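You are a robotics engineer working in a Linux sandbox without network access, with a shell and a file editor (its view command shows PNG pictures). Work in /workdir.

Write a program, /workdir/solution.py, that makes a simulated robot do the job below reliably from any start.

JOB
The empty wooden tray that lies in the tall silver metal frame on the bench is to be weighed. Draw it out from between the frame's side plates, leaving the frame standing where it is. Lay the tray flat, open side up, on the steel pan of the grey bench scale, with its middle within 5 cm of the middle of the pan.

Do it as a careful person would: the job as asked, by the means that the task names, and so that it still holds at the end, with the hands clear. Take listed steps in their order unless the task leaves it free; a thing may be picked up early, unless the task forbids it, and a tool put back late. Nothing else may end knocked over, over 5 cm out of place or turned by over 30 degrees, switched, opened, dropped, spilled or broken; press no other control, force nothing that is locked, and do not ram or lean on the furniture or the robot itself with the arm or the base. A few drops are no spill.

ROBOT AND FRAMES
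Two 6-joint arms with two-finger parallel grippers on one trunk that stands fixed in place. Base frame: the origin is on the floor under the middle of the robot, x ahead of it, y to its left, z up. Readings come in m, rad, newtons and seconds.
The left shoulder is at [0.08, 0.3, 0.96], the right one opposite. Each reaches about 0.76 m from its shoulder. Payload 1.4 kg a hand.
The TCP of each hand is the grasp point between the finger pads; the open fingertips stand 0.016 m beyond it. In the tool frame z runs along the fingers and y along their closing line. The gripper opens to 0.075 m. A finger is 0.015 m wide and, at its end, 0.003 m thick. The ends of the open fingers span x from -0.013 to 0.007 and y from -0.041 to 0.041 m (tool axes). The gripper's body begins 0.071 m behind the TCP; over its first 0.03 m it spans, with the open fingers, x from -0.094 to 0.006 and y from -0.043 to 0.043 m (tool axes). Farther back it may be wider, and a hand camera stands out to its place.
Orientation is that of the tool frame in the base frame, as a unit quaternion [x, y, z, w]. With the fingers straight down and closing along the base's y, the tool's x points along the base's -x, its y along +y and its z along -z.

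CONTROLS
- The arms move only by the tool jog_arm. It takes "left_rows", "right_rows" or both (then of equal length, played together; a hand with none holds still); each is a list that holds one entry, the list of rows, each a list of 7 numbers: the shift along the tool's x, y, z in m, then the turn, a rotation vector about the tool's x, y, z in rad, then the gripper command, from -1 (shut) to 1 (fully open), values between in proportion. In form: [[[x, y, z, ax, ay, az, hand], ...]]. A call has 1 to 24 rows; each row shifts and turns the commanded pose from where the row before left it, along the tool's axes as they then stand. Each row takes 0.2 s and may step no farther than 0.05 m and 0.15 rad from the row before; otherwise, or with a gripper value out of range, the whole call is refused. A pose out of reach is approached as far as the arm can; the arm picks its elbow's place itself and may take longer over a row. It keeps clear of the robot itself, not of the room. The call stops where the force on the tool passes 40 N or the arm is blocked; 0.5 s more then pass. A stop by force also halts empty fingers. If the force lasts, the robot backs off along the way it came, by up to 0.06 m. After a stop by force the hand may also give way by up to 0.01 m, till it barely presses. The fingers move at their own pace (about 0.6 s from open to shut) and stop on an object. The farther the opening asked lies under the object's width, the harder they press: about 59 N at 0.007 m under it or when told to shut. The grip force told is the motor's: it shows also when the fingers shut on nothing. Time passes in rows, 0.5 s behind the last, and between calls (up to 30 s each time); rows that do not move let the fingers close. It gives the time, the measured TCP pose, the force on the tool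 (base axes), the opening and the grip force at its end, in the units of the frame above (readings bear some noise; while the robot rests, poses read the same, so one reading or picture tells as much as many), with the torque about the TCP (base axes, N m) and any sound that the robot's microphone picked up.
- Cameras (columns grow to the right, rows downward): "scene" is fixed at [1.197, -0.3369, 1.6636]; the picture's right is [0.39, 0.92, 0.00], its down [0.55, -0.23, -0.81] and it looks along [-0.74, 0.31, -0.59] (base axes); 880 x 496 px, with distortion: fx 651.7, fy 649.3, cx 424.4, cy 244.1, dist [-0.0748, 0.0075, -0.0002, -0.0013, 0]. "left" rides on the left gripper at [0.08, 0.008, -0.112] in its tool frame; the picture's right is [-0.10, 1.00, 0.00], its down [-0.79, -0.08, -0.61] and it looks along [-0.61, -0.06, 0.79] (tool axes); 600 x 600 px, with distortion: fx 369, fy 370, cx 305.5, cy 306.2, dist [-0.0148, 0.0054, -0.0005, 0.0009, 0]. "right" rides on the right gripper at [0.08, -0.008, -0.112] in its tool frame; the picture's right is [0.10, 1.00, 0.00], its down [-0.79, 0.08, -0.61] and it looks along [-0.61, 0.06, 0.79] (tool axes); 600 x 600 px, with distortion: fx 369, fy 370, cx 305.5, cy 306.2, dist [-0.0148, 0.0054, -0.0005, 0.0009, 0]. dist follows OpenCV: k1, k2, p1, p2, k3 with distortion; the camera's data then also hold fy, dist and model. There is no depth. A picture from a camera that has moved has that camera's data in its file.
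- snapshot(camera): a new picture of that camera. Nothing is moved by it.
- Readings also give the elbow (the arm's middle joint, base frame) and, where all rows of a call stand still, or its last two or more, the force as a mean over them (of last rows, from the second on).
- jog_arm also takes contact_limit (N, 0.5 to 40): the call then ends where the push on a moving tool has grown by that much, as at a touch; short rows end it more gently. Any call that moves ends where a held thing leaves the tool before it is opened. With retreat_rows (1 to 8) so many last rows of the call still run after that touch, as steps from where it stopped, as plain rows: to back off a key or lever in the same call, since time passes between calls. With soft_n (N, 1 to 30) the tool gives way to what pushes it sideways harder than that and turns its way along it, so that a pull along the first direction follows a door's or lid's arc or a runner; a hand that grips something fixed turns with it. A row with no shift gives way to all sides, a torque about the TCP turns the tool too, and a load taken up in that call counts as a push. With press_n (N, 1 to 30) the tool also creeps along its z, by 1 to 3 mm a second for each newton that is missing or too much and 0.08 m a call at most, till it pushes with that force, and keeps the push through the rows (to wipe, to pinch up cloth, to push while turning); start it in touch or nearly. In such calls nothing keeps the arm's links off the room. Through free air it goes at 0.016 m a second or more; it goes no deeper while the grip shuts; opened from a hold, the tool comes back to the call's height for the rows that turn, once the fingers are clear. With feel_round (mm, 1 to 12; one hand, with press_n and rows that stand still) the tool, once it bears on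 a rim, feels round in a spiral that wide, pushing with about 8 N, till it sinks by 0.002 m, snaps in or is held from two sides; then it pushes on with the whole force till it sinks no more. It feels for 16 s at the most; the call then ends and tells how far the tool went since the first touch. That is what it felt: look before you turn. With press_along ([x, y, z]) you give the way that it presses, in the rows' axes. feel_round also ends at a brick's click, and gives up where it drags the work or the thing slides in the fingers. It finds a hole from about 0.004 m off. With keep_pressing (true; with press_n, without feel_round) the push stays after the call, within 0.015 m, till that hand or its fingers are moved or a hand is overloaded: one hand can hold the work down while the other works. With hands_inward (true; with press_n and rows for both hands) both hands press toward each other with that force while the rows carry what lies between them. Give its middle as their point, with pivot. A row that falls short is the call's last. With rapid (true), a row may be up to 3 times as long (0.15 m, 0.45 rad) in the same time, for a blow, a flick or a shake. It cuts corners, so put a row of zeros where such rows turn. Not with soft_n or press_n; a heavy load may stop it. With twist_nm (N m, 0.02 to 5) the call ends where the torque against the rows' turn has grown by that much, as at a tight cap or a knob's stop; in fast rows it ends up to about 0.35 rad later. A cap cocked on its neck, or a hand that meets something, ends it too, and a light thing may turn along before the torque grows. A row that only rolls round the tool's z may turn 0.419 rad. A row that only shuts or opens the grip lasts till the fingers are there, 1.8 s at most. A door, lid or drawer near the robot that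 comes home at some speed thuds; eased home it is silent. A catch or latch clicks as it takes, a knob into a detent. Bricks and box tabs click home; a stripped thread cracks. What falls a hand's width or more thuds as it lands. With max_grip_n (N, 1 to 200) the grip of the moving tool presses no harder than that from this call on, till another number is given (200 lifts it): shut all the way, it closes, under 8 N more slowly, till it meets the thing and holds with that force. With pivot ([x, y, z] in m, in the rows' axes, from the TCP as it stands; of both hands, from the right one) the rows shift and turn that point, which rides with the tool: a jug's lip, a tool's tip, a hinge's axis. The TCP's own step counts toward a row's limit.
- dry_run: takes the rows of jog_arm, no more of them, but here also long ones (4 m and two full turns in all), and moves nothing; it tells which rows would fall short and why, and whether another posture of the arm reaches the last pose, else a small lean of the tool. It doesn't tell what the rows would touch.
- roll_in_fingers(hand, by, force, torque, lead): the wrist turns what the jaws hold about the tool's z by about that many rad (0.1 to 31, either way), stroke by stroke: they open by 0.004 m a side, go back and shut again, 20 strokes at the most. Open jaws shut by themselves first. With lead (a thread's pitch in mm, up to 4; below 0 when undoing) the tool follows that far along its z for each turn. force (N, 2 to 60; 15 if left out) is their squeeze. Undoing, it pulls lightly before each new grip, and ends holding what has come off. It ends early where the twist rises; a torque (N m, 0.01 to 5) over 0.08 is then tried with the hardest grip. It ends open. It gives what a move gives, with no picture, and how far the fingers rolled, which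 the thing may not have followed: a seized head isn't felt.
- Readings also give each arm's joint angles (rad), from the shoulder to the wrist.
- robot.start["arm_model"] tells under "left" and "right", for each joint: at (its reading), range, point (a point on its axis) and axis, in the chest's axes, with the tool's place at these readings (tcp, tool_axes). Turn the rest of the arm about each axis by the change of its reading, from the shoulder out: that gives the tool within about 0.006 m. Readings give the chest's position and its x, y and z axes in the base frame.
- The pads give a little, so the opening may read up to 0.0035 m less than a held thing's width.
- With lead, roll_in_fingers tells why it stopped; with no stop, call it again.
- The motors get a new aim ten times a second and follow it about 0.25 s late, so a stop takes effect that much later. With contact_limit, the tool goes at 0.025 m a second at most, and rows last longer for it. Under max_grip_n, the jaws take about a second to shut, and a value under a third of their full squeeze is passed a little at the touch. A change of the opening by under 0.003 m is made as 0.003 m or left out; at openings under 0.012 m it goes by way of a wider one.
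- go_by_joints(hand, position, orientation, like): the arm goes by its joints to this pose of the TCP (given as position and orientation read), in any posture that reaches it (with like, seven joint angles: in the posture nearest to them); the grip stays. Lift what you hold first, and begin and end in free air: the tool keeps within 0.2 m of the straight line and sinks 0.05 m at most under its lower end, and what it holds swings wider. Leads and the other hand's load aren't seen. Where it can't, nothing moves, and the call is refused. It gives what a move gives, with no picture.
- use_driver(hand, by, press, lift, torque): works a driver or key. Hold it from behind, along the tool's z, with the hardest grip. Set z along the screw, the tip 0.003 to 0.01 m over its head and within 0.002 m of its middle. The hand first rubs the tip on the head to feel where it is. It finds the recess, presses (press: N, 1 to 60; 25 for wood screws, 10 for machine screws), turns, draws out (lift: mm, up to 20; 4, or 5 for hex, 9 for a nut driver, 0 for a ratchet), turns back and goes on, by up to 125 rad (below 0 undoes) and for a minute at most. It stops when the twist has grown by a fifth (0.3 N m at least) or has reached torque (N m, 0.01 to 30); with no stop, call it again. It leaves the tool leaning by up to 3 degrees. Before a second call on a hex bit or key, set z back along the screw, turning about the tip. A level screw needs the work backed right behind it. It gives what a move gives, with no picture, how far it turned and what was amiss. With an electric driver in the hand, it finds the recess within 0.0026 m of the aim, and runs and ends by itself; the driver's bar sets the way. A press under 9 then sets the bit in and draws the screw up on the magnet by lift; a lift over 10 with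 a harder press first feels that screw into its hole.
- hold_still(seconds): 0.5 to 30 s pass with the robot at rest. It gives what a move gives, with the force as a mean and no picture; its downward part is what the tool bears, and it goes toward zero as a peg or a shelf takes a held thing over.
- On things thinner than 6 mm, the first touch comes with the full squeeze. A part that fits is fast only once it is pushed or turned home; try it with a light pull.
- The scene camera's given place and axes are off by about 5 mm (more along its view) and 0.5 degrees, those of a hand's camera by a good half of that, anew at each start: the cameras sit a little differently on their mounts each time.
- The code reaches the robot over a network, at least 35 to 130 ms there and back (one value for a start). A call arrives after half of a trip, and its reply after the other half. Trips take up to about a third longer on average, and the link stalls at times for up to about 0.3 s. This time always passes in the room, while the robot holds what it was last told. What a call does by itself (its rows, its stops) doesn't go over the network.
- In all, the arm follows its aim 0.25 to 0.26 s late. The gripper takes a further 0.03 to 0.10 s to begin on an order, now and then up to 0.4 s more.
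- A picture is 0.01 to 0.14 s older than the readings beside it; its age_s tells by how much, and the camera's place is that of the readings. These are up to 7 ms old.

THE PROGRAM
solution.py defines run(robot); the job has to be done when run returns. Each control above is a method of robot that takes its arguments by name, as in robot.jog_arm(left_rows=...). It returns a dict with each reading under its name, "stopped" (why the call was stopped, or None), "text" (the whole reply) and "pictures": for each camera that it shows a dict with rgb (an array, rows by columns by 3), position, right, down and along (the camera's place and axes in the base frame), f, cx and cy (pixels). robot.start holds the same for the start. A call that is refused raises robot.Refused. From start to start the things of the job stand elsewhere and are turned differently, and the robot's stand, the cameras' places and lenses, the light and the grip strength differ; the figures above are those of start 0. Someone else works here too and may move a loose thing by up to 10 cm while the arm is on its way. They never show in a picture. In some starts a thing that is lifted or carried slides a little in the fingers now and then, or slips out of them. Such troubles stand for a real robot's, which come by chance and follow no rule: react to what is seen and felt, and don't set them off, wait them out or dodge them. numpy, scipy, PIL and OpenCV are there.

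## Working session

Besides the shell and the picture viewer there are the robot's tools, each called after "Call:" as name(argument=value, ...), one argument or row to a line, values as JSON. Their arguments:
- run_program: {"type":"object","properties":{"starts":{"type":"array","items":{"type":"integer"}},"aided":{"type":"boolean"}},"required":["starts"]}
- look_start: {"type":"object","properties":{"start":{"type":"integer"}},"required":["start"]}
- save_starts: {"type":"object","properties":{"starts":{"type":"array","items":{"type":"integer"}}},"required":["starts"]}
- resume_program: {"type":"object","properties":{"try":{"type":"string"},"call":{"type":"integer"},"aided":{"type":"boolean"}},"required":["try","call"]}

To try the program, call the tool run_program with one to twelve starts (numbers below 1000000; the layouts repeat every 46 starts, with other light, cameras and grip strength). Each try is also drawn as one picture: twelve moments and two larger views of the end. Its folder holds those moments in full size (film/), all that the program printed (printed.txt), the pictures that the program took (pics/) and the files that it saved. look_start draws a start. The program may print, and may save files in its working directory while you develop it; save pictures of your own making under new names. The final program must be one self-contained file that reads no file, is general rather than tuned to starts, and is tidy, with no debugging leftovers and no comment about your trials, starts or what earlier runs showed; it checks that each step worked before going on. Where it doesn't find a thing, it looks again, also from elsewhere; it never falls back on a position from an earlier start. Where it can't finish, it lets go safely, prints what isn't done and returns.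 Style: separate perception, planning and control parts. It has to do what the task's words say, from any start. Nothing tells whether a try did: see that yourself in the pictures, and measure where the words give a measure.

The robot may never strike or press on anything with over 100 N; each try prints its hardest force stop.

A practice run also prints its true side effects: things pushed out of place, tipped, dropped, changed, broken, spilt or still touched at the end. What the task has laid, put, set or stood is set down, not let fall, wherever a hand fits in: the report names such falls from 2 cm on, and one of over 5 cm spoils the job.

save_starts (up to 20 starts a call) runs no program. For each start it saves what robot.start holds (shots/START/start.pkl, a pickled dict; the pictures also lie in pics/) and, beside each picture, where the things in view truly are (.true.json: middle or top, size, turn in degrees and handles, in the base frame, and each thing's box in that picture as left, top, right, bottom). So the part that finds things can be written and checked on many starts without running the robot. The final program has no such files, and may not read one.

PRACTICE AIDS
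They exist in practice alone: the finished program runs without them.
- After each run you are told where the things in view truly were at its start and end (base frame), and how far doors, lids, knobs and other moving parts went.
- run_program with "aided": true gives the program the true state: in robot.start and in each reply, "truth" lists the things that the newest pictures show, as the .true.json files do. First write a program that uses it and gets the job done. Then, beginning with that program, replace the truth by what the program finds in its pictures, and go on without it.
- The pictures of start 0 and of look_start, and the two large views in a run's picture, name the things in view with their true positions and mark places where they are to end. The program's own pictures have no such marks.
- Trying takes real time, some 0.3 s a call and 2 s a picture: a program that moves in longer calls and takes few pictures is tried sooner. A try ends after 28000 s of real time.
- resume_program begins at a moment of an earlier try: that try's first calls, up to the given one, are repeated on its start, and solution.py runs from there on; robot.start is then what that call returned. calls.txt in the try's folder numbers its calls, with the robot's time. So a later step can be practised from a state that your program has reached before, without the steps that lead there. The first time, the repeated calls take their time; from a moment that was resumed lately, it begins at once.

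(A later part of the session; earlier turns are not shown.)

```bash
cd /workdir/dev; cat parts/d_ctrl.py parts/e_job.py; cat dbg.py
```

```text
# ======================================================================================
# Control
# ======================================================================================

BRISK, CAREFUL, SLOW = 0.03, 0.02, 0.01        # m for each row
SHUT, HALF_OPEN = -1.0, -0.1
MOST_ROWS = 24


class Setback(Exception):
    """A step did not do what it was meant to do."""


class Hand:
    """Moves one tool to poses in the room, allowing for what its readings are off by."""

    def __init__(self, robot, side):
        self.robot, self.side = robot, side
        self.reading = robot.start
        self.fingers = 1.0
        self.offset, self.twist = np.zeros(3), np.eye(3)

    @property
    def read_pose(self):
        return pose(self.reading[f"{self.side}_position"],
                    Rotation.from_quat(self.reading[f"{self.side}_orientation"]).as_matrix())

    @property
    def pose(self):
        """The best estimate of where the tool truly is."""
        read = self.read_pose
        return pose(read[:3, 3] + self.offset, self.twist @ read[:3, :3])

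    @property
    def opening(self):
        return self.reading[f"{self.side}_opening"]

    @property
    def holding(self):
        return self.fingers == SHUT and self.opening > 0.001

    def is_seen_at(self, tool):
        read = self.read_pose
        self.offset, self.twist = tool[:3, 3] - read[:3, 3], tool[:3, :3] @ read[:3, :3].T

    def forget_sighting(self):
        self.offset, self.twist = np.zeros(3), np.eye(3)

    def _play(self, changes):
        rows = [[*map(float, np.r_[change[:3, 3], turn_vector(change[:3, :3])]), self.fingers] for change in changes]
        for first in range(0, len(rows), MOST_ROWS):
            self.reading = self.robot.jog_arm(**{f"{self.side}_rows": [rows[first:first + MOST_ROWS]]})
            if self.reading["stopped"]:
                raise Setback(f"the {self.side} arm stopped: {self.reading['stopped']}")

    def step_to(self, goal, pace):
        """One straight move by what lies between the present pose and the goal."""
        here, goal = self.read_pose, pose(goal[:3, 3] - self.offset, self.twist.T @ goal[:3, :3])
        distance, angle = gap_between(here, goal)
        count = int(max(distance / pace, angle / (4 * pace))) + 1
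        poses = [blend(here, goal, k / count) for k in range(count + 1)]
        self._play([inverse(one) @ other for one, other in zip(poses, poses[1:])])

    def move_to(self, goal, pace):
        """A straight move, and a second one for what the soft joints left undone."""
        self.step_to(goal, pace)
        distance, angle = gap_between(self.pose, goal)
        if distance > 0.003 or angle > 0.02:
            self.step_to(goal, pace)

    def set_fingers(self, command):
        self.fingers = command
        self._play([np.eye(4)] * 4)

    def lower_until_borne(self, depth):
        """Go down in short steps till the hand no longer follows, then ease off again."""
        step, heights = 0.007, [self.pose[2, 3]]
        while heights[0] - heights[-1] < depth:
            self.step_to(shifted(self.pose, (0, 0, -step)), step / 2)
            heights.append(self.pose[2, 3])
            if len(heights) > 3 and heights[-4] - heights[-1] < step:
                print("   borne", ((heights[0] - np.array(heights)) * 1e3).round(1), self.reading[f"{self.side}_force"])  # DEBUG
                pressed = step * (len(heights) - 1) - (heights[0] - heights[-1])
                self.step_to(shifted(self.pose, (0, 0, pressed - step / 2)), step)
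                return
        raise Setback("nothing took the tray's weight")


# ======================================================================================
# The job
# ======================================================================================

ATTEMPTS = 6
FAR_SPREAD, NEAR_SPREAD, HELD_SPREAD = (0.012, 0.05), (0.004, 0.02), (0.004, 0.06)


class Job:
    """Look, take the tray, draw it out, carry it, lay it down, and look again till it lies right."""

    def __init__(self, robot):
        self.robot = robot
        self.watch, self.planner = Watch(), Planner(robot.start)
        self.hands = {side: Hand(robot, side) for side in self.planner.arms}
        self.shunned = []

    # ---- looking ----

    def picture(self, camera):
        return Picture(self.robot.snapshot(camera=camera)["pictures"][camera])

    def in_view(self, tray=None):
        """The robot's own parts, and a held tray, as things that hide others."""
        parts = [] if tray is None else [([TRAY_BLOCK], tray, 0.008)]
        for side, hand in self.hands.items():
            parts += [(gripper_solids(hand.opening), hand.pose, 0.008),
                      (self.planner.arms[side].solids(hand.read_pose), np.eye(4), 0.0)]
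        return parts

    def sight(self, hand, grip, spread, around=()):
        seen = sight_tray(self.picture(hand.side), hand.read_pose, hand.opening, grip, spread, around)
        if seen is None:
            raise Setback("the hand's camera does not show the tray where it was expected")
        return seen

    def survey(self):
        if not self.watch.survey(self.picture("scene"), self.in_view()):
            raise Setback("the frame, the scale or the tray is not to be found")
        return self.watch.layout

    # ---- moving about ----

    def travel(self, hand, goal, grip=None):
        """Follow a planned route; where the arm is held up, plan anew from there."""
        for _ in range(3):
            way, _, least = self.planner.route(hand.side, hand.pose, goal, self.watch.layout, grip)
            print("   route", round(least, 3), [stance_of(w).round(3) for w in way])  # DEBUG
            for waypoint in way:
                hand.step_to(waypoint, BRISK if grip is None else CAREFUL)
                if grip is not None and not hand.holding:
                    raise Setback("the tray slipped out of the fingers")
                if gap_between(hand.pose, waypoint)[0] > 0.025:
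                    break
            else:
                return
        raise Setback(f"the {hand.side} arm is held up on its way")

    def rest(self, hand):
        self.travel(hand, self.planner.arms[hand.side].rest)

    def let_go(self, hand):
        hand.set_fingers(HALF_OPEN)
        for waypoint in way_clear(hand.pose):
            hand.move_to(waypoint, SLOW)

    # ---- the steps ----

    def take(self, hand, plan, layout):
        """Bring the fingers over the wall by sight and pinch it; gives the tool's pose on the tray."""
        grasp = layout.tray @ plan.grip
        far, near = way_in(grasp)
        self.travel(hand, far)
        now = self.survey()
        if max(gap_between(old, new)[0] for old, new in zip(layout, now)) > 0.025:
            raise Setback("things have been moved")
        around = [(FRAME, inverse(layout.tray) @ layout.frame)]

        def look(spread):
            hand.is_seen_at(layout.tray @ self.sight(hand, inverse(layout.tray) @ hand.pose, spread, around))

        look(FAR_SPREAD)
        hand.move_to(near, CAREFUL)
        look(NEAR_SPREAD)
        for _ in range(3):
            hand.move_to(grasp, SLOW)
            look(NEAR_SPREAD)
            miss = inverse(plan.grip) @ inverse(layout.tray) @ hand.pose
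            if np.linalg.norm(miss[:3, 3]) < 0.0045 and gap_between(miss, np.eye(4))[1] < 0.03:
                break
        hand.set_fingers(SHUT)
        if not hand.holding or hand.opening > TRAY_WALL + 0.002:
            raise Setback("the fingers did not close on the tray's wall alone")
        return self.sight(hand, inverse(layout.tray) @ hand.pose, NEAR_SPREAD, around)

    def draw(self, hand, grip, layout):
        """Pull the tray straight out of the slot, making sure that the frame stays."""
        start, shift = hand.pose, draw_out(layout)
        length = np.linalg.norm(shift)
        if length == 0:
            return
        frame = self.watch.frame
        stops = np.linspace(min(0.03, length), length, int(length / 0.06) + 2)
        for k, drawn in enumerate(stops):
            hand.step_to(shifted(start, shift * drawn / length + (0, 0, 0.003)), SLOW)
            if not hand.holding:
                raise Setback("the tray slipped out of the fingers")
            if k % 2 == 0 or drawn == length:
                self.watch.find_frame(self.picture("scene"), self.in_view(hand.pose @ inverse(grip)))
                print("   frame moved", ((self.watch.frame - frame)[:2, 3] * 1e3).round(1))  # DEBUG
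                if np.linalg.norm((self.watch.frame - frame)[:2, 3]) > 0.015:
                    raise Setback("the frame came along with the tray")
        hand.move_to(shifted(start, shift + (0, 0, 0.003)), SLOW)

    def carry(self, hand, grip, plan):
        hand.move_to(shifted(hand.pose, (0, 0, FIRST_LIFT)), SLOW)
        grip = self.sight(hand, grip, HELD_SPREAD)
        self.watch.find_scale(self.picture("scene"), self.in_view(hand.pose @ inverse(grip)))
        self.travel(hand, hovering(self.watch.layout.scale @ plan.spot @ grip), grip)
        return self.sight(hand, grip, HELD_SPREAD)

    def lay_down(self, hand, grip, plan):
        self.watch.find_scale(self.picture("scene"), self.in_view(hand.pose @ inverse(grip)))
        tray = self.watch.layout.scale @ plan.spot
        hand.step_to(hovering(tray @ grip), SLOW)
        hand.step_to(shifted(tray @ grip, (0, 0, 0.018)), SLOW)
        hand.lower_until_borne(0.05)
        self.watch.tray = tray
        self.let_go(hand)

    def transfer(self, layout):
        plan = self.planner.choose(layout, self.shunned)
        if plan is None:
            raise Setback("neither hand can take the tray and bring it to the pan")
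        print("   plan", plan.side, stance_of(plan.grip).round(3), plan.spot[:2, 3].round(3), round(yaw_of(plan.spot), 2))  # DEBUG
        hand = self.hands[plan.side]
        try:
            grip = self.take(hand, plan, layout)
            self.draw(hand, grip, layout)
            grip = self.carry(hand, grip, plan)
            self.lay_down(hand, grip, plan)
        except Setback:
            self.shunned.append(plan)
            if hand.fingers == SHUT:
                self.watch.tray = hand.pose @ inverse(plan.grip)
            self.let_go(hand)
            raise
        finally:
            self.rest(hand)
            hand.forget_sighting()

    def do(self):
        """Gives None when the tray lies on the pan, else what is amiss."""
        self.watch.survey(Picture(self.robot.start["pictures"]["scene"]), self.in_view())
        for hand in self.hands.values():
            hand.fingers = HALF_OPEN
            hand.step_to(shifted(hand.pose, (-0.01, 0, max(0.0, 0.98 - hand.pose[2, 3]))), BRISK)
            self.rest(hand)
        for _ in range(ATTEMPTS):
            try:
                layout = self.survey()
                x, y, z = apply(inverse(layout.scale), layout.tray[:3, 3])
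                print("   tray from pan", round(x, 3), round(y, 3), round(z, 3))  # DEBUG
                if np.hypot(x, y) < WELL_CENTRED and z > 0:
                    return None
                self.transfer(layout)
            except Setback as setback:
                print(f"Setback: {setback}.")
        return "the tray does not lie on the middle of the pan"


def run(robot):
    amiss = Job(robot).do()
    print("Done: the tray lies on the pan." if amiss is None else f"Not done: {amiss}.")


import builtins as _b
np.set_printoptions(precision=4, suppress=True, linewidth=200)
_log = open('dbg.txt', 'w')
def print(*a):
    t = ' '.join(' '.join(map(str, a)).replace('array', '').split())
    _log.write(t + '\n'); _log.flush()
    if not (isinstance(a[0], str) and a[0][:1] in ' #'): _b.print(t)
class _Spy:
    def __init__(s, r): s.r = r; s.start = r.start; s.Refused = r.Refused; s.n = 0
    def jog_arm(s, **k):
        r = s.r.jog_arm(**k); s.n += 1; h = 'left' if 'left_rows' in k else 'right'
        t = pose(r[h + '_position'], Rotation.from_quat(r[h + '_orientation']).as_matrix())
        print(f"#{s.n} t={r['time']} {h[0]}{len(k[h + '_rows'][0])}", stance_of(t).round(3), 'F', np.round(r[h + '_force']).astype(int), 'o', r[h + '_opening'], round(r[h + '_gripper_force']), r['stopped'] or '', [l for l in r['text'].split('\n') if 'sound' in l or 'heard' in l] or '')
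        return r
    def snapshot(s, **k):
        r = s.r.snapshot(**k); s.n += 1
        print(f"#{s.n} snap", k['camera'], *[f"{t['name'].split()[-1]} {t.get('centre', t.get('top'))} {t['yaw']} {t.get('tilt')}" for t in r.get('truth', []) if t['name'] in ('empty wooden tray',)])
        return r
    def __getattr__(s, n): return getattr(s.r, n)
_run = run
def run(robot): _run(_Spy(robot))
```

```bash
cd /workdir/runs; for s in 23 1 30; do echo "=== $s"; cut -c1-200 010_start$s/dbg.txt | grep -v route | head -70; done; ls 010_start23/pics | head -50
```

```text
=== 23
tray fit [ 0.685 -0.29 0.897] 0.74 138 0.77
tray fit [ 0.69 -0.103 0.998] 0.16 32 0.0
#1 t=9.3 l4 [ 0.295 0.297 0.976 -0.012 -0.006] F [-1 0 -3] o 0.0343 0
#2 t=10.8 l3 [0.286 0.354 1.002 0.211 0.113] F [-2 -1 -1] o 0.0343 0
#3 t=12.0 l3 [0.268 0.409 1.02 0.433 0.198] F [ 2 -1 1] o 0.0343 0
#4 t=13.3 l3 [0.257 0.466 1.048 0.648 0.33 ] F [ 1 -1 0] o 0.0343 0
#5 t=14.6 l3 [0.248 0.521 1.072 0.864 0.441] F [-3 -3 -5] o 0.0343 0
#6 t=16.0 r4 [ 0.296 -0.298 0.975 0.01 -0.004] F [-2 0 -3] o 0.0339 0
#7 t=17.2 r3 [ 0.286 -0.354 1.003 -0.207 0.121] F [2 1 1] o 0.0339 0
#8 t=18.4 r3 [ 0.268 -0.411 1.019 -0.433 0.201] F [ 2 -1 0] o 0.0339 0
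#9 t=19.7 r3 [ 0.259 -0.465 1.046 -0.647 0.321] F [-1 1 -2] o 0.0339 0
#10 t=20.9 r3 [ 0.246 -0.519 1.074 -0.869 0.45 ] F [-2 4 -5] o 0.0339 0
#11 snap scene tray [0.68, -0.276, 0.897] -90.0 0
tray fit [ 0.685 -0.29 0.896] 0.75 141 0.77
tray fit [ 0.658 -0.065 0.999] 0.14 32 0.0
tray fit [ 0.683 -0.29 0.893] 0.77 144 0.77
tray from pan -0.059 -0.332 -0.088
plan right [-0.097 -0.07 0.01 -0. 0.96 ] [-0.017 -0.005] 0.17
#12 t=28.6 r3 [ 0.316 -0.486 1.053 -0.659 0.577] F [ 2 -2 3] o 0.0339 0
#13 t=29.8 r3 [ 0.381 -0.438 1.035 -0.438 0.719] F [1 0 3] o 0.0339 0
#14 t=31.0 r3 [ 0.449 -0.404 1.009 -0.227 0.829] F [-1 1 1] o 0.0339 0
#15 t=32.3 r3 [ 0.512 -0.36 0.982 0.012 0.947] F [-2 0 1] o 0.0339 0
#16 snap scene tray [0.68, -0.276, 0.897] -90.0 0
tray fit [ 0.685 -0.29 0.896] 0.75 141 0.77
tray fit [ 0.691 -0.104 0.999] 0.16 30 0.0
tray fit [ 0.683 -0.29 0.893] 0.79 147 0.77
#17 snap right tray [0.68, -0.276, 0.897] -90.0 0
sight 0.91 168 (([-164.5, -83. , 67.2]), ([ 0. , -49.8, 2.7]))
#18 t=38.7 r4 [ 0.567 -0.344 0.96 -0.013 1.04 ] F [-4 0 2] o 0.0339 0
#19 t=39.5 r1 [ 0.568 -0.347 0.961 -0.026 1.043] F [-5 0 0] o 0.0339 0
#20 snap right tray [0.68, -0.276, 0.897] -90.0 0
sight 0.85 160 (([-107.6, -68.9, 44.7]), ([ -0.6, -55. , 0.5]))
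#21 t=41.7 r4 [ 0.582 -0.349 0.931 -0.035 1.051] F [0 0 2] o 0.0339 0
#22 t=42.6 r1 [ 0.578 -0.348 0.924 -0.027 1.041] F [2 0 2] o 0.0339 0
#23 snap right tray [0.68, -0.276, 0.897] -90.0 0
sight 0.95 77 (([-96.6, -69.8, 7.1]), ([ 0.7, -55. , 0.1]))
#24 t=44.8 r4 [ 0.578 -0.348 0.924 -0.03 1.042] F [0 0 1] o 0.0035 60
#25 snap right tray [0.68, -0.275, 0.898] -90.0 0
sight 0.93 37 (([-96. , -70.7, 7. ]), ([ 0.4, -55.1, -0.1]))
#26 t=46.9 r4 [ 0.578 -0.349 0.924 -0.03 1.042] F [0 0 2] o 0.0335 0
#27 t=48.3 r4 [ 0.572 -0.349 0.945 -0.03 1.019] F [ 2 0 -3] o 0.0335 0
#28 t=49.4 r2 [ 0.574 -0.348 0.958 -0.029 1.035] F [ 3 -1 -1] o 0.0335 0
#29 t=51.2 r6 [ 0.532 -0.351 0.992 -0.034 1.059] F [5 0 0] o 0.0335 0
#30 t=52.0 r1 [ 0.526 -0.349 0.982 -0.033 1.038] F [ 5 -1 2] o 0.0335 0
#31 t=53.2 r3 [ 0.455 -0.388 1.011 -0.232 0.905] F [2 0 0] o 0.0335 0
#32 t=54.5 r3 [ 0.379 -0.43 1.032 -0.47 0.749] F [3 0 1] o 0.0335 0
#33 t=55.7 r3 [ 0.31 -0.469 1.061 -0.702 0.612] F [-2 1 -4] o 0.0335 0
#34 t=56.9 r3 [ 0.235 -0.51 1.092 -0.917 0.478] F [-3 4 -6] o 0.0335 0
Setback: the hand's camera does not show the tray where it was expected.
#35 snap scene tray [0.679, -0.276, 0.897] -90.0 0
tray fit [ 0.685 -0.29 0.897] 0.75 137 0.77
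tray fit [ 0.69 -0.104 0.998] 0.17 30 0.0
tray fit [ 0.683 -0.289 0.893] 0.78 145 0.77
tray from pan -0.059 -0.331 -0.088
plan right [-0.097 0.07 0.01 -0. 0.96 ] [-0.017 -0.005] 0.7
#36 t=64.9 r4 [ 0.307 -0.438 1.068 -0.683 0.594] F [ 2 -2 4] o 0.0335 0
#37 t=66.3 r4 [ 0.376 -0.363 1.041 -0.459 0.727] F [ 2 -2 3] o 0.0335 0
#38 t=67.8 r4 [ 0.444 -0.291 1.015 -0.233 0.841] F [0 0 3] o 0.0335 0
#39 t=69.2 r4 [ 0.512 -0.222 0.981 -0.004 0.947] F [-6 -1 -1] o 0.0335 0
#40 snap scene tray [0.679, -0.276, 0.897] -90.0 0
tray fit [ 0.685 -0.29 0.896] 0.78 143 0.77
tray fit [ 0.69 -0.103 0.998] 0.16 30 0.0
tray fit [ 0.683 -0.289 0.893] 0.78 145 0.77
#41 snap right tray [0.679, -0.276, 0.897] -90.0 0
sight 0.78 199 (([-162.8, 47.6, 64.9]), ([ -2.2, -49.6, 3.6]))
#42 t=75.5 r4 [ 0.565 -0.199 0.963 -0.026 1.038] F [-6 -3 0] o 0.0335 0
#43 snap right tray [0.679, -0.276, 0.897] -90.0 0
sight 0.9 164 (([-109.8, 71.4, 46.1]), ([ -0.1, -54.7, 0.7]))
#44 t=77.7 r4 [ 0.581 -0.197 0.933 -0.031 1.053] F [-3 0 2] o 0.0335 0
#45 t=78.5 r1 [ 0.578 -0.198 0.927 -0.034 1.052] F [0 0 2] o 0.0335 0
=== 1
tray fit [ 0.626 -0.244 0.897] 0.54 84 0.76
tray fit [ 0.611 -0.044 0.998] 0.18 11 0.0
#1 t=9.0 l4 [ 0.29 0.3 0.976 -0.008 -0.026] F [ 0 0 -2] o 0.034 0
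#2 t=10.2 l3 [0.28 0.354 1. 0.209 0.091] F [-2 -2 -3] o 0.034 0
#3 t=11.4 l3 [0.267 0.411 1.023 0.437 0.2 ] F [ 2 0 -1] o 0.034 0
#4 t=12.6 l3 [0.256 0.465 1.049 0.65 0.322] F [-2 -2 -3] o 0.034 0
#5 t=13.8 l3 [0.247 0.52 1.07 0.867 0.437] F [-2 -4 -4] o 0.034 0
#6 t=15.2 r4 [ 0.295 -0.299 0.976 0.01 -0.012] F [-1 1 -3] o 0.0338 0
#7 t=16.3 r3 [ 0.285 -0.356 1.003 -0.207 0.116] F [2 1 2] o 0.0338 0
#8 t=17.5 r3 [ 0.268 -0.409 1.019 -0.433 0.192] F [-2 1 -5] o 0.0338 0
#9 t=18.7 r3 [ 0.257 -0.466 1.047 -0.649 0.323] F [ 0 2 -2] o 0.0338 0
#10 t=19.9 r3 [ 0.246 -0.52 1.072 -0.871 0.444] F [-2 2 -3] o 0.0338 0
#11 snap scene tray [0.63, -0.241, 0.897] -90.0 0
tray fit [ 0.626 -0.244 0.897] 0.53 84 0.76
tray fit [ 0.611 -0.045 0.999] 0.17 10 0.0
tray fit [ 0.625 -0.241 0.89 ] 0.65 106 0.75
tray from pan -0.058 -0.317 -0.088
plan right [-0.102 0.07 0.01 -0. 0.855] [-0.008 0. ] 0.87
#12 t=27.5 r4 [ 0.301 -0.438 1.052 -0.656 0.548] F [-2 0 0] o 0.0338 0
#13 t=29.0 r4 [ 0.347 -0.346 1.032 -0.426 0.655] F [-1 -2 1] o 0.0338 0
#14 t=30.4 r4 [ 0.402 -0.259 1.008 -0.213 0.756] F [-1 -2 1] o 0.0338 0
#15 t=31.8 r4 [ 0.45 -0.175 0.983 -0.001 0.843] F [-4 -2 1] o 0.0338 0
#16 snap scene tray [0.63, -0.241, 0.897] -90.0 0
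tray fit [ 0.626 -0.244 0.897] 0.54 89 0.76
tray fit [ 0.611 -0.045 0.999] 0.17 10 0.0
tray fit [ 0.624 -0.24 0.89 ] 0.71 119 0.76
#17 snap right tray [0.63, -0.241, 0.897] -90.0 0
sight 0.76 206 (([-179.8, 58.2, 79.9]), ([ 0.1, -47.1, 2.8]))
#18 t=38.0 r4 [ 0.515 -0.159 0.949 -0.026 0.882] F [-6 -2 -2] o 0.0338 0
#19 t=38.8 r1 [ 0.518 -0.161 0.95 -0.043 0.882] F [-8 -2 -1] o 0.0338 0
#20 snap right tray [0.63, -0.241, 0.897] -90.0 0
sight 0.91 157 (([-112.8, 78.7, 47.9]), ([ -0.1, -49.2, -0. ]))
#21 t=41.3 r5 [ 0.534 -0.17 0.917 -0.057 0.885] F [-1 0 3] o 0.0338 0
#22 t=42.1 r1 [ 0.53 -0.169 0.912 -0.044 0.878] F [0 0 2] o 0.0338 0
#23 snap right tray [0.63, -0.241, 0.897] -90.0 0
sight 0.98 171 (([-100.4, 69.8, 8.9]), ([ -0.3, -48.9, -0.4]))
#24 t=44.4 r4 [ 0.531 -0.168 0.912 -0.041 0.88 ] F [0 1 2] o 0.0036 50
#25 snap right tray [0.63, -0.241, 0.897] -90.0 0
sight 0.97 136 (([-100.6, 70.2, 8.9]), ([ -0. , -49.1, -0.2]))
#26 t=46.4 r4 [ 0.506 -0.17 0.912 -0.034 0.885] F [7 2 0] o 0.0036 50
#27 snap scene tray [0.607, -0.244, 0.898] -90.0 0
frame moved [ 0.3 -1. ]
#28 t=49.2 r6 [ 0.453 -0.168 0.913 -0.04 0.875] F [5 1 0] o 0.0036 50
#29 t=50.8 r5 [ 0.409 -0.17 0.914 -0.042 0.869] F [5 1 0] o 0.0036 50
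#30 snap scene tray [0.509, -0.245, 0.898] -90.0 0
frame moved [-0.2 -0.2]
#31 t=53.4 r5 [ 0.362 -0.169 0.914 -0.037 0.869] F [4 1 0] o 0.0036 50
#32 t=54.9 r5 [ 0.317 -0.171 0.911 -0.041 0.862] F [ 4 2 -1] o 0.0036 50
#33 snap scene tray [0.416, -0.245, 0.895] -90.0 1
frame moved [-0.1 0.4]
#34 t=56.7 r1 [ 0.316 -0.172 0.911 -0.037 0.863] F [ 0 -1 -1] o 0.0036 50
#35 t=57.5 r1 [ 0.32 -0.171 0.915 -0.037 0.887] F [ 0 -1 -2] o 0.0044 0
#36 t=58.9 r4 [ 0.319 -0.174 0.945 -0.044 0.88 ] F [ 1 -1 -6] o 0.0036 50
#37 t=59.7 r1 [ 0.32 -0.172 0.95 -0.038 0.887] F [-1 -2 -5] o 0.0036 50
#38 snap right tray [0.415, -0.247, 0.926] -91.0 1
sight 0.92 137 (([-99.1, 69.9, 17.8]), ([ -0.6, -50.3, 0.9]))
#39 snap scene tray [0.415, -0.247, 0.926] -91.0 1
#40 t=63.8 r5 [ 0.273 -0.133 1.024 0.023 0.939] F [ 2 -3 -5] o 0.0036 50
#41 t=65.4 r5 [ 0.268 -0.068 1.078 0.259 0.886] F [ 0 -6 -8] o 0.0036 50
#42 t=67.9 r10 [0.432 0.003 1.087 0.603 0.835] F [-6 -4 -8] o 0.0036 49
#43 t=69.7 r6 [0.547 0.03 1.068 0.847 0.905] F [-14 -6 -9] o 0.0036 50
#44 snap right tray [0.661, 0.054, 1.031] -40.0 7
sight 0.85 138 (([-99.9, 69.7, 16.7]), ([ -1.2, -55.8, 1.5]))
#45 snap scene tray [0.661, 0.054, 1.031] -40.0 7
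#46 t=72.3 r3 [0.548 0.027 1.046 0.851 0.982] F [10 6 2] o 0.0036 50
#47 t=73.4 r3 [0.558 0.04 1.049 0.855 1.024] F [-10 -6 -6] o 0.0036 50
#48 t=74.4 r2 [0.56 0.042 1.05 0.853 1.04 ] F [ 1 -1 0] o 0.0036 50
#49 t=75.6 r3 [0.56 0.042 1.04 0.854 1.036] F [6 2 2] o 0.0036 50
#50 t=76.8 r3 [0.561 0.043 1.032 0.853 1.033] F [-1 -1 -1] o 0.0036 50
#51 t=77.8 r2 [0.562 0.043 1.026 0.854 1.036] F [2 1 0] o 0.0036 50
=== 30
tray fit [ 0.473 -0.232 0.899] 0.61 119 0.8
tray fit [0.472 0.152 0.998] 0.28 55 0.0
#1 t=9.1 l1 [ 0.297 0.3 1.031 -0.01 -0.004] F [ 4 -1 1] o 0.0335 0
#2 t=10.8 l3 [0.295 0.327 1.016 0.129 0.233] F [3 0 4] o 0.0335 0
#3 t=12.0 l3 [0.279 0.386 1.034 0.393 0.298] F [ 0 -1 -4] o 0.0335 0
#4 t=13.2 l3 [0.264 0.463 1.047 0.612 0.352] F [-1 -3 -2] o 0.0335 0
#5 t=14.4 l3 [0.249 0.522 1.07 0.862 0.434] F [-3 -3 -5] o 0.0335 0
#6 t=15.8 r1 [ 0.23 -0.463 1.034 -0.008 -0.004] F [ 2 -2 1] o 0.034 0
#7 t=17.2 r2 [ 0.227 -0.473 1.022 -0.078 0.102] F [ 4 -4 4] o 0.034 0
#8 t=18.4 r3 [ 0.238 -0.484 1.027 -0.346 0.292] F [ 3 -1 1] o 0.034 0
#9 t=19.7 r3 [ 0.237 -0.499 1.044 -0.646 0.329] F [-2 3 -3] o 0.034 0
#10 t=20.9 r3 [ 0.245 -0.523 1.07 -0.869 0.428] F [-4 3 -5] o 0.034 0
#11 snap scene tray [0.467, -0.23, 0.897] -90.0 0
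tray fit [ 0.469 -0.231 0.897] 0.66 118 0.77
tray fit [0.472 0.152 0.998] 0.27 56 0.0
tray fit [ 0.467 -0.231 0.894] 0.66 116 0.78
tray from pan -0.063 -0.327 -0.088
plan right [-0.097 0.07 0.01 -0. 0.96 ] [-0.008 0. ] 0.17
#12 t=30.2 r4 [ 0.261 -0.436 1.051 -0.667 0.567] F [ 0 -2 2] o 0.034 0
#13 t=31.6 r4 [ 0.271 -0.342 1.029 -0.422 0.693] F [ 1 -2 2] o 0.034 0
#14 t=33.0 r4 [ 0.29 -0.252 1.009 -0.215 0.83 ] F [ 1 -2 1] o 0.034 0
#15 t=34.4 r4 [ 0.301 -0.162 0.987 -0.004 0.959] F [2 2 4] o 0.034 0
#16 snap scene tray [0.467, -0.23, 0.897] -90.0 0
tray fit [ 0.472 -0.232 0.898] 0.59 113 0.8
tray fit [0.472 0.152 0.998] 0.27 56 0.0
tray fit [ 0.471 -0.231 0.895] 0.59 116 0.8
#17 snap right tray [0.467, -0.23, 0.897] -90.0 0
sight 0.83 194 (([-173.5, 63. , 91.5]), ([ 3.5, -55.9, -1.4]))
#18 t=40.8 r4 [ 0.363 -0.156 0.937 -0.012 0.936] F [-4 -1 0] o 0.034 0
#19 t=41.6 r1 [ 0.366 -0.154 0.939 -0.008 0.942] F [-2 -2 -2] o 0.034 0
#20 snap right tray [0.467, -0.23, 0.897] -90.0 0
sight 0.93 178 (([-109.2, 73.7, 45. ]), ([ -0.7, -55.1, 0.2]))
#21 t=43.8 r4 [ 0.381 -0.156 0.911 -0.007 0.957] F [-1 2 2] o 0.034 0
#22 t=44.6 r1 [ 0.379 -0.157 0.905 -0.005 0.943] F [1 2 1] o 0.034 0
#23 snap right tray [0.467, -0.23, 0.897] -90.0 0
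sight 0.82 30 (([-94.8, 70.8, 10.4]), ([ -0.2, -55.2, 0.3]))
#24 t=46.6 r4 [ 0.378 -0.157 0.905 -0.006 0.943] F [0 0 1] o 0.034 0
#25 t=48.0 r4 [ 0.372 -0.16 0.929 0. 0.926] F [ 0 -2 -2] o 0.034 0
#26 t=49.0 r2 [ 0.374 -0.156 0.94 -0.007 0.942] F [ 2 1 -1] o 0.034 0
#27 t=50.9 r6 [ 0.329 -0.156 0.967 -0.004 0.943] F [ 2 -1 -4] o 0.034 0
#28 t=52.4 r4 [ 0.309 -0.246 0.99 -0.229 0.834] F [-1 1 -3] o 0.034 0
#29 t=53.8 r4 [ 0.291 -0.338 1.017 -0.446 0.705] F [ 0 1 -2] o 0.034 0
#30 t=55.2 r4 [ 0.273 -0.427 1.043 -0.662 0.586] F [-2 2 -3] o 0.034 0
#31 t=56.8 r4 [ 0.252 -0.519 1.065 -0.885 0.462] F [-4 3 -6] o 0.034 0
Setback: the hand's camera does not show the tray where it was expected.
#32 snap scene tray [0.467, -0.23, 0.897] -90.0 0
tray fit [ 0.468 -0.231 0.897] 0.66 117 0.78
tray fit [0.472 0.152 0.998] 0.27 57 0.0
tray fit [ 0.467 -0.231 0.894] 0.67 119 0.78
tray from pan -0.065 -0.326 -0.088
plan left [-0.1 0.07 0.01 -0. 0.908] [-0.008 0. ] 0.0
#33 t=66.4 l6 [0.264 0.353 1.05 0.656 0.557] F [2 2 3] o 0.0335 0
#34 t=68.3 l6 [0.273 0.181 1.026 0.438 0.664] F [ 1 1 -1] o 0.0335 0
#35 t=70.1 l6 [0.285 0.012 1.008 0.216 0.786] F [ 2 -4 2] o 0.0335 0
#36 t=71.9 l6 [ 0.296 -0.162 0.991 0.005 0.907] F [-2 13 -4] o 0.0335 0
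#37 snap scene tray [0.467, -0.23, 0.897] -90.0 0
tray fit [ 0.443 -0.232 0.898] 0.62 118 0.81
tray fit [0.472 0.152 0.998] 0.27 56 0.0
tray fit [ 0.467 -0.231 0.894] 0.67 116 0.78
#38 snap left tray [0.467, -0.23, 0.897] -90.0 0
sight 0.81 171 (([-168.8, 77.7, 85.6]), ([ 3.8, -52.3, -2. ]))
#39 t=78.0 l4 [ 0.352 -0.169 0.954 0.006 0.921] F [-2 6 -1] o 0.0335 0
#40 t=78.8 l1 [ 0.354 -0.17 0.95 0.004 0.903] F [-3 10 -2] o 0.0335 0
#41 snap left tray [0.467, -0.23, 0.897] -90.0 0
sight 0.92 161 (([-114.7, 69.9, 42.8]), ([ -0.3, -51.7, -0.6]))
#42 t=81.0 l4 [ 0.368 -0.171 0.919 0.013 0.909] F [ 0 -3 2] o 0.0335 0
#43 t=81.8 l1 [ 0.369 -0.17 0.915 0.013 0.904] F [-2 4 0] o 0.0335 0
#44 snap left tray [0.467, -0.23, 0.897] -90.0 0
sight 0.95 162 (([-98.7, 71.2, 7.5]), ([ -0.4, -51.6, 0.1]))
#45 t=84.2 l4 [ 0.37 -0.169 0.913 0.015 0.9 ] F [-1 3 0] o 0.0035 58
000_left.json
000_left.png
000_right.json
000_right.png
000_scene.json
000_scene.png
014_scene.json
014_scene.png
020_scene.json
020_scene.png
021_right.json
021_right.png
025_right.json
025_right.png
028_right.json
028_right.png
031_right.json
031_right.png
043_scene.json
043_scene.png
049_scene.json
049_scene.png
050_right.json
050_right.png
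053_right.json
053_right.png
056_right.json
056_right.png
068_scene.json
068_scene.png
074_scene.json
074_scene.png
075_right.json
075_right.png
077_right.json
077_right.png
081_right.json
081_right.png
083_right.json
083_right.png
095_scene.json
095_scene.png
101_scene.json
101_scene.png
102_right.json
102_right.png
105_right.json
105_right.png
109_right.json
109_right.png
```

```bash
cd /workdir/dev; grep -h "sight" ../runs/010_start23/dbg.txt; cat mm.py; python3 mm.py '010_start23' 450 025 028 031; cat vis.py; cat lib.py
```

```text
sight 0.91 168 (([-164.5, -83. , 67.2]), ([ 0. , -49.8, 2.7]))
sight 0.85 160 (([-107.6, -68.9, 44.7]), ([ -0.6, -55. , 0.5]))
sight 0.95 77 (([-96.6, -69.8, 7.1]), ([ 0.7, -55. , 0.1]))
sight 0.93 37 (([-96. , -70.7, 7. ]), ([ 0.4, -55.1, -0.1]))
sight 0.78 199 (([-162.8, 47.6, 64.9]), ([ -2.2, -49.6, 3.6]))
sight 0.9 164 (([-109.8, 71.4, 46.1]), ([ -0.1, -54.7, 0.7]))
sight 0.86 30 (([-95.5, 74.3, 9.2]), ([ -0.1, -55.6, 0. ]))
sight 0.94 169 (([-164.3, -81.4, 65.4]), ([ 0.2, -49.7, 2.3]))
sight 0.88 155 (([-108.9, -70.2, 45.7]), ([ -0.5, -54.8, 1.1]))
sight 0.94 71 (([-94.7, -70.4, 9.8]), ([ 0.4, -55.3, -0. ]))
sight 0.91 45 (([-94.3, -71.1, 8.7]), ([ 0.3, -55.2, -0. ]))
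sight 0.73 181 (([-161.4, 47.9, 65.6]), ([ -2. , -50. , 3.7]))
sight 0.85 151 (([-108.4, 72.7, 45.1]), ([ 0.1, -54.9, -0. ]))
sight 0.83 27 (([-96. , 72.8, 7.3]), ([ -0.4, -55.1, -0.1]))
sight 0.89 157 (([-163.4, -82.8, 63.9]), ([ 0.4, -49.8, 2.4]))
sight 0.84 153 (([-106.8, -70.4, 46.1]), ([ -0.6, -55.3, 0.5]))
sight 0.95 78 (([-97.5, -71.4, 9.9]), ([ -0. , -54.6, -0.1]))
sight 0.92 44 (([-97.2, -71.1, 9.3]), ([ 0.2, -54.6, -0.2]))
sight 0.72 182 (([-162.7, 49.1, 67.6]), ([ -2. , -49.8, 3.3]))
sight 0.87 157 (([-109. , 73.5, 45.4]), ([ 0.2, -54.8, 0.5]))
sight 0.9 31 (([-95.3, 73.5, 9.1]), ([ -0.3, -55.4, -0.2]))
import sys,cv2,numpy as np,glob
run=glob.glob(f'/workdir/runs/{sys.argv[1]}')[0]; H=int(sys.argv[2]); rows=[[]]; w=0
for n in sys.argv[3:]:
    f=glob.glob(f'{run}/pics/{n}_*.png') or glob.glob(f'{run}/film/{n[1:]}_*.png'); im=cv2.imread(f[0])
    if 'left' in f[0] or 'right' in f[0]: im=cv2.convertScaleAbs(im[::-1,::-1],alpha=1.3)
    im=cv2.resize(im,(im.shape[1]*H//im.shape[0],H),interpolation=cv2.INTER_AREA); cv2.putText(im,f[0].split('/')[-1],(5,15),0,.5,(0,255,255),1)
    if w+im.shape[1]>1500: rows.append([]); w=0
    rows[-1].append(im); w+=im.shape[1]
rows=[np.hstack(r) for r in rows]; W=max(r.shape[1] for r in rows)
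cv2.imwrite('a.jpg',np.vstack([np.pad(r,((0,0),(0,W-r.shape[1]),(0,0))) for r in rows]),[1,88])
import sys; sys.path.insert(0,'/workdir/dev')
import glob,time
import lib as L
exec(''.join(open(f).read() for f in sorted(glob.glob('/workdir/dev/parts/*.py'))))
np.set_printoptions(precision=4,suppress=True,linewidth=170)
def show(pic,items,k=1,crop=None,src=None):
    im=np.clip(pic.rgb[:,:,::-1]*1.1,0,255).astype(np.uint8) if src is None else cv2.cvtColor((src*255).clip(0,255).astype(np.uint8),cv2.COLOR_GRAY2BGR)
    o=np.zeros(2)
    if crop is not None: im=im[crop[1]:crop[3],crop[0]:crop[2]]; o=np.array(crop[:2])
    im=cv2.resize(im,None,fx=k,fy=k,interpolation=cv2.INTER_CUBIC)
    for model,place,cam,others in items:
        m=model.marks(place,cam,others); px,n=m.in_picture(pic,inverse(cam)@place)
        for u,kd in zip(px,m.kinds):
            u=((u+.5-o)*k-.5)
            if np.abs(u).max()<5000: cv2.circle(im,tuple(int(v) for v in np.round(u*16)),16,[(0,255,0),(255,255,0),(0,0,255)][kd],-1,cv2.LINE_AA,4)
    return im
def sheet(ims,n,name='a.jpg'):
    h=max(i.shape[0] for i in ims); w=max(i.shape[1] for i in ims); out=[]
    for i in ims:
        o=np.zeros((h,w,3),np.uint8); o[:i.shape[0],:i.shape[1]]=i; out.append(o)
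    while len(out)%n: out.append(np.zeros((h,w,3),np.uint8))
    cv2.imwrite('/workdir/dev/'+name,np.vstack([np.hstack(out[i:i+n]) for i in range(0,len(out),n)]),[1,90])
import pickle,json,cv2,numpy as np
from scipy.spatial.transform import Rotation as Rot
def load(s): return pickle.load(open(f'/workdir/shots/{s}/start.pkl','rb'))
def truth(s):
    T={}
    for c in ['scene','left','right']:
        for t in json.load(open(f'/workdir/shots/{s}/pics/000_{c}.true.json'))['things']: T.setdefault(t['name'],t)
    tr=np.array(T['empty wooden tray']['centre'])
    pan=np.array(T['bench scale pan']['top']) if 'bench scale pan' in T else tr+[0.06,0.33,0.088]
    return tr,pan,T
def KR(p):
    K=np.array([[p['f'],0,p['cx']],[0,p.get('fy',p['f']),p['cy']],[0,0,1.]])
    return K,np.array([p['right'],p['down'],p['along']],float),np.array(p['position'],float),np.array(p.get('dist',[0]*5),float)
def proj(p,X):
    K,R,c,d=KR(p); Y=(np.atleast_2d(X)-c)@R.T
    return cv2.projectPoints(Y.reshape(-1,1,3),np.zeros(3),np.zeros(3),K,d)[0].reshape(-1,2)
def ray(p,uv):
    K,R,c,d=KR(p); n=cv2.undistortPoints(np.array(uv,float).reshape(-1,1,2),K,d).reshape(-1,2)
    v=np.c_[n,np.ones(len(n))]@R
    return c,v/np.linalg.norm(v,axis=1)[:,None]
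def onz(p,uv,z):
    c,v=ray(p,uv); return c+v*((z-c[2])/v[:,2])[:,None]
def tri(obs):
    A=np.zeros((3,3));b=np.zeros(3)
    for p,uv in obs:
        c,v=ray(p,uv);v=v[0];M=np.eye(3)-np.outer(v,v);A+=M;b+=M@c
    return np.linalg.solve(A,b)

class Arm:
    def __init__(s,start,hand):
        m=start['arm_model'][hand]; k=[0,1,3,4,5,6]
        s.at=np.array(m['at'])[k]; s.rng=np.array(m['range'])[k]
        c=np.array(start['chest position'])
        s.pt=np.array(m['point'])[k]+c; s.ax=np.array(m['axis'])[k]; s.ax/=np.linalg.norm(s.ax,axis=1)[:,None]
        s.tcp=np.array(m['tcp'])+c; s.R0=np.array(m['tool_axes']).T
    def fk(s,q):
        R=np.eye(3);t=np.zeros(3);pts=[];axs=[]
        for i in range(6):
            pts.append(R@s.pt[i]+t);axs.append(R@s.ax[i])
            Ri=cv2.Rodrigues(s.ax[i]*(q[i]-s.at[i]))[0]
            t=t+R@(s.pt[i]-Ri@s.pt[i]);R=R@Ri
        return R@s.tcp+t,R@s.R0,np.array(pts),np.array(axs)
    def ik(s,p,R,q=None,it=60):
        q=s.at.copy() if q is None else q.copy()
        for _ in range(it):
            P,Q,pts,axs=s.fk(q)
            e=np.r_[p-P,0.3*cv2.Rodrigues(R@Q.T)[0].ravel()]
            if np.linalg.norm(e)<1e-4: break
            J=np.r_[np.cross(axs,P-pts).T,0.3*axs.T]
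            dq=J.T@np.linalg.solve(J@J.T+1e-4*np.eye(6),e)
            dq*=min(1,0.4/max(abs(dq).max(),1e-9))
            q=np.clip(q+dq,s.rng[:,0],s.rng[:,1])
        return q,np.linalg.norm(e)
    def margin(s,q): return np.minimum(q-s.rng[:,0],s.rng[:,1]-q).min()
def rx(a): return Rot.from_rotvec([a,0,0]).as_matrix()
def ry(a): return Rot.from_rotvec([0,a,0]).as_matrix()
def rz(a): return Rot.from_rotvec([0,0,a]).as_matrix()
DOWN=np.diag([-1.,1,-1])

def getpic(run,name):
    p=json.load(open(f'/workdir/runs/{run}/pics/{name}.json')); p['rgb']=cv2.imread(f'/workdir/runs/{run}/pics/{name}.png')[:,:,::-1].copy(); return p
def boxedges(c,h):
    C=np.array([[x,y,z] for x in(-1,1) for y in(-1,1) for z in(-1,1)])
    return [(c+C[i]*h,c+C[j]*h) for i in range(8) for j in range(i) if (C[i]!=C[j]).sum()==1]
def draw(im,p,edges,col,k=1,o=(0,0)):
    for a,b in edges:
        u=(proj(p,np.linspace(a,b,8))+0.5-o)*k-0.5
        cv2.polylines(im,[np.round(u*16).astype(np.int32)],False,col,1,cv2.LINE_AA,4)
def onplane(p,uv,ax,val):
    c,v=ray(p,uv); return c+v*((val-c[ax])/v[:,ax])[:,None]
```

View /workdir/dev/a.jpg

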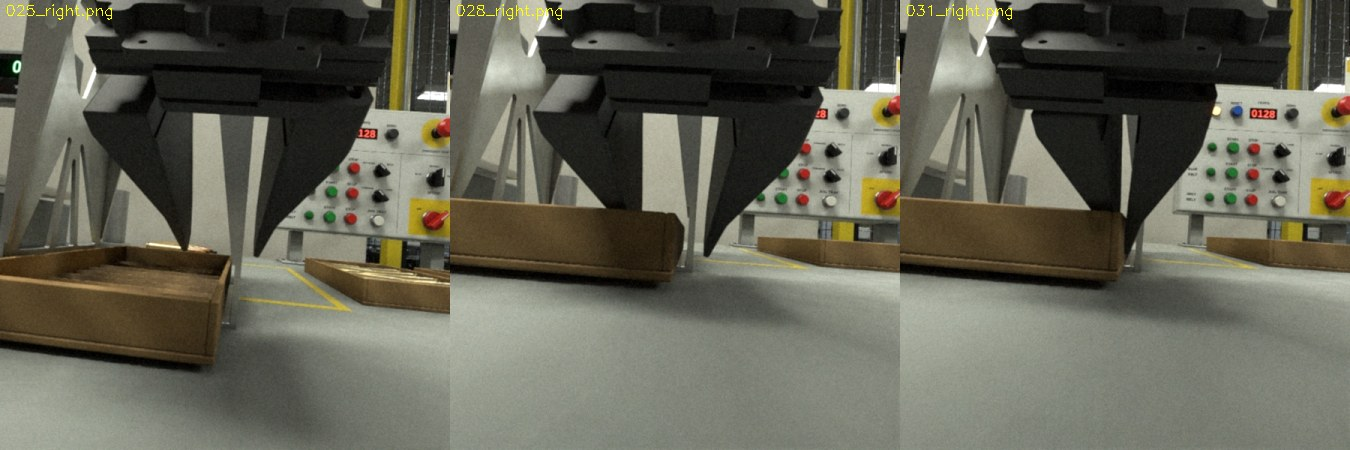

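```bash
cd /workdir/dev; cat t5.py; cat t1.py; time python3 t5.py 2>&1 | tail -40; nproc
```

```text
from vis import *
import sys
st=L.load(0); P=Planner(st)
names='play reach upper mast stand bench tL tR frame pan post'.split()
for s in (map(int,sys.argv[1:]) if len(sys.argv)>1 else range(34)):
    tr,pan,_=L.truth(s); P=Planner(L.load(s))
    lay=Layout(pose([*tr[:2],.88]),pose(pan),pose(tr+[0,0,.0005]))
    t0=time.time(); pl=P.choose(lay); dt=time.time()-t0
    if pl is None: print(s,tr,'NONE'); continue
    g=lay.tray@pl.grip; sh=draw_out(lay)
    r1=P.room(pl.side,np.array([shifted(g,k*sh) for k in np.linspace(0,1,8)]+[shifted(g,sh+(0,0,FIRST_LIFT))]),lay,pl.grip,False).min(0)
    down=lay.scale@pl.spot@pl.grip; goal=hovering(down)
    way,c,least=P.route(pl.side,shifted(g,sh+(0,0,FIRST_LIFT)),goal,lay,pl.grip)
    r2=P.room(pl.side,np.array([goal,down]),lay,pl.grip,False).min(0)
    f=lambda r:' '.join(f'{n}:{v*1e3:.0f}' for n,v in zip(names,r) if v<0.03 and n not in('bench','pan'))
    s5=stance_of(pl.grip); W=[shifted(g,sh+(0,0,FIRST_LIFT))]+way; r3=P.room(pl.side,np.array([blend(a,b,k) for a,b in zip(W,W[1:]) for k in np.linspace(0,1,10)]),lay,pl.grip).min(0)
    print(s,tr[:2],pl.side,s5[:2],np.degrees(s5[3:]).round(),'hd',round(np.degrees(yaw_of(pl.spot))),(pl.spot[:2,3]*1e3).round(),'| pull',f(r1),'| set',f(r2),'| route %.2f %.0f'%(c,least*1e3),f(r3),'%.1fs'%dt)
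from vis import *
for s in range(34):
    tr,pan,_=L.truth(s); pic=Picture(L.load(s)['pictures']['scene'])
    t0=time.time()
    F=locate_flat(pic,FRAME_MODEL,pose((.62,.05,.88)),(.33,.65,.7),[],4); fr=F.place
    S=locate_flat(pic,SCALE_MODEL,pose((.62,.05,.985)),(.33,.65,.7),[([FRAME_BLOCK],fr,0.002)],8)
    T=locate_flat(pic,TRAY_MODEL,flat_pose(*fr[:2,3],.8975,yaw_of(fr)),(.1,.02,.09),[(FRAME,fr,0.002)],4)
    N=locate_flat(pic,TRAY_MODEL,flat_pose(*S.place[:2,3],.9985,0),(.1,.1,1.57),[(FRAME,fr,0.002),(SCALE[2:],S.place,.002)],4)
    f=lambda X,t:'%s %.1f sh %.2f n %d'%(((X.place[:3,3]-t)*1e3).round().astype(int),np.degrees(yaw_of(X.place)),X.share,X.evidence)
    print(s,'S',f(S,pan),'| F',f(F,np.r_[tr[:2],.88]),'| T',f(T,tr),'| F-T',((fr-T.place)[:2,3]*1e3).round(),'S-T',(((S.place-T.place)[:2,3]-(pan-tr)[:2])*1e3).round(),'null %.2f %d'%N[1:],'%.1fs'%(time.time()-t0))
0 [0.507 0.07 ] left [-0.1016 -0.0705] [-0. 49.] hd 0 [-8.  0.] | pull stand:29 frame:15 | set  | route 0.86 16 mast:23 frame:14 3.8s
1 [ 0.63  -0.241] right [-0.0995 -0.0705] [-0. 52.] hd 10 [-17.  -5.] | pull upper:24 frame:18 | set  | route 0.67 16 upper:24 frame:14 2.5s
2 [ 0.518 -0.03 ] left [-0.1016  0.0705] [-0. 49.] hd 0 [-8.  0.] | pull stand:29 frame:15 | set  | route 0.65 21 frame:14 3.8s
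3 [0.481 0.02 ] left [-0.1016  0.0705] [-0. 49.] hd 0 [-8.  0.] | pull mast:28 stand:29 frame:15 | set  | route 0.73 20 mast:28 frame:14 3.8s
4 [0.517 0.07 ] left [-0.1016 -0.0705] [-0. 49.] hd 0 [-8.  0.] | pull stand:29 frame:15 | set  | route 0.71 17 play:24 frame:14 3.8s
5 [ 0.58  -0.275] right [-0.0995  0.0705] [-0. 52.] hd 20 [-8.  0.] | pull upper:19 tR:30 frame:18 | set post:27 | route 0.60 22 upper:19 tR:30 frame:14 1.4s
6 [0.498 0.02 ] left [-0.1016  0.0705] [-0. 49.] hd 0 [-8.  0.] | pull stand:29 frame:15 | set  | route 0.71 20 play:29 frame:14 3.7s
7 [ 0.614 -0.13 ] left [-0.1016  0.0705] [-0. 49.] hd 0 [-8.  0.] | pull frame:15 | set  | route 0.60 23 frame:14 3.6s
8 [ 0.555 -0.18 ] left [-0.1016  0.0705] [-0. 49.] hd 0 [-8.  0.] | pull frame:15 | set  | route 0.60 22 frame:14 3.6s
9 [ 0.675 -0.13 ] left [-0.0995  0.0705] [-0. 52.] hd 0 [-8.  0.] | pull frame:18 | set  | route 0.59 21 frame:14 3.8s
10 [ 0.46 -0.08] right [-0.0995 -0.0705] [-0. 52.] hd 20 [-8.  0.] | pull stand:29 frame:18 | set post:27 | route 0.61 19 frame:14 3.8s
11 [ 0.479 -0.13 ] left [-0.0995  0.0705] [-0. 52.] hd 0 [-8.  0.] | pull mast:26 stand:29 frame:18 | set  | route 0.71 15 mast:26 frame:14 3.8s
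12 [ 0.587 -0.13 ] left [-0.1016  0.0705] [-0. 49.] hd 0 [-8.  0.] | pull frame:15 | set  | route 0.61 24 frame:15 3.8s
13 [0.518 0.02 ] left [-0.1016  0.0705] [-0. 49.] hd 0 [-8.  0.] | pull stand:29 frame:15 | set  | route 0.69 22 frame:14 3.8s
14 [0.503 0.02 ] left [-0.1016  0.0705] [-0. 49.] hd 0 [-8.  0.] | pull stand:29 frame:15 | set  | route 0.67 20 upper:29 frame:14 3.9s
15 [ 0.605 -0.18 ] left [-0.0995  0.0705] [-0. 52.] hd 0 [-8.  0.] | pull frame:18 | set  | route 0.61 22 frame:14 3.7s
16 [ 0.63  -0.034] left [-0.1016  0.0705] [-0. 49.] hd 0 [-8.  0.] | pull frame:15 | set  | route 0.59 22 frame:14 3.9s
17 [0.495 0.02 ] left [-0.1016  0.0705] [-0. 49.] hd 0 [-8.  0.] | pull stand:29 frame:15 | set  | route 0.69 20 upper:28 frame:14 3.8s
18 [ 0.546 -0.03 ] left [-0.1016  0.0705] [-0. 49.] hd 0 [-8.  0.] | pull frame:15 | set  | route 0.66 21 frame:14 3.8s
19 [0.494 0.12 ] left [-0.1016 -0.0705] [-0. 49.] hd 0 [-8.  0.] | pull stand:29 frame:15 | set  | route 1.00 16 play:17 frame:13 3.8s
20 [ 0.537 -0.03 ] left [-0.1016  0.0705] [-0. 49.] hd 0 [-8.  0.] | pull frame:15 | set  | route 0.68 22 frame:14 3.8s
21 [0.497 0.02 ] left [-0.1016  0.0705] [-0. 49.] hd 0 [-8.  0.] | pull stand:29 frame:15 | set  | route 0.70 18 frame:14 3.8s
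22 [ 0.521 -0.08 ] left [-0.1016  0.0705] [-0. 49.] hd 0 [-8.  0.] | pull stand:29 frame:15 | set  | route 0.62 21 frame:14 3.8s
23 [ 0.68  -0.276] right [-0.0971 -0.0705] [-0. 55.] hd 10 [-17.  -5.] | pull frame:17 | set reach:17 | route 0.61 17 reach:20 frame:14 2.5s
24 [ 0.665 -0.18 ] right [-0.0995  0.0705] [-0. 52.] hd 40 [-70. -42.] | pull frame:18 | set  | route 0.47 20 frame:14 2.6s
25 [0.508 0.07 ] left [-0.1016 -0.0705] [-0. 49.] hd 0 [-8.  0.] | pull stand:29 frame:15 | set  | route 0.82 17 play:21 mast:30 frame:11 3.9s
26 [ 0.463 -0.08 ] right [-0.0971 -0.0705] [-0. 55.] hd 20 [-8.  0.] | pull stand:29 frame:17 | set post:27 | route 0.59 20 frame:15 3.7s
27 [ 0.63  -0.242] right [-0.0995 -0.0705] [-0. 52.] hd 10 [-17.  -5.] | pull upper:24 frame:18 | set  | route 0.72 18 upper:23 frame:14 2.5s
28 [ 0.624 -0.13 ] left [-0.1016  0.0705] [-0. 49.] hd 0 [-8.  0.] | pull frame:15 | set  | route 0.61 22 frame:14 3.7s
29 [0.502 0.02 ] left [-0.1016  0.0705] [-0. 49.] hd 0 [-8.  0.] | pull stand:29 frame:15 | set  | route 0.67 19 upper:30 frame:14 3.8s
30 [ 0.467 -0.23 ] left [-0.0995  0.0705] [-0. 52.] hd 0 [-8.  0.] | pull stand:29 tR:11 frame:18 | set  | route 0.96 10 mast:23 tR:10 frame:14 3.6s
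31 [ 0.544 -0.13 ] left [-0.1016  0.0705] [-0. 49.] hd 0 [-8.  0.] | pull frame:15 | set  | route 0.61 23 frame:14 3.9s
32 [ 0.658 -0.03 ] left [-0.1016  0.0705] [-0. 49.] hd 0 [-8.  0.] | pull frame:15 | set  | route 0.61 22 frame:14 3.7s
33 [0.511 0.07 ] left [-0.1016 -0.0705] [-0. 49.] hd 0 [-8.  0.] | pull stand:29 frame:15 | set  | route 0.74 18 play:28 frame:14 3.7s
2
real	2m37.413s
user	2m31.409s
sys	0m5.859s
```

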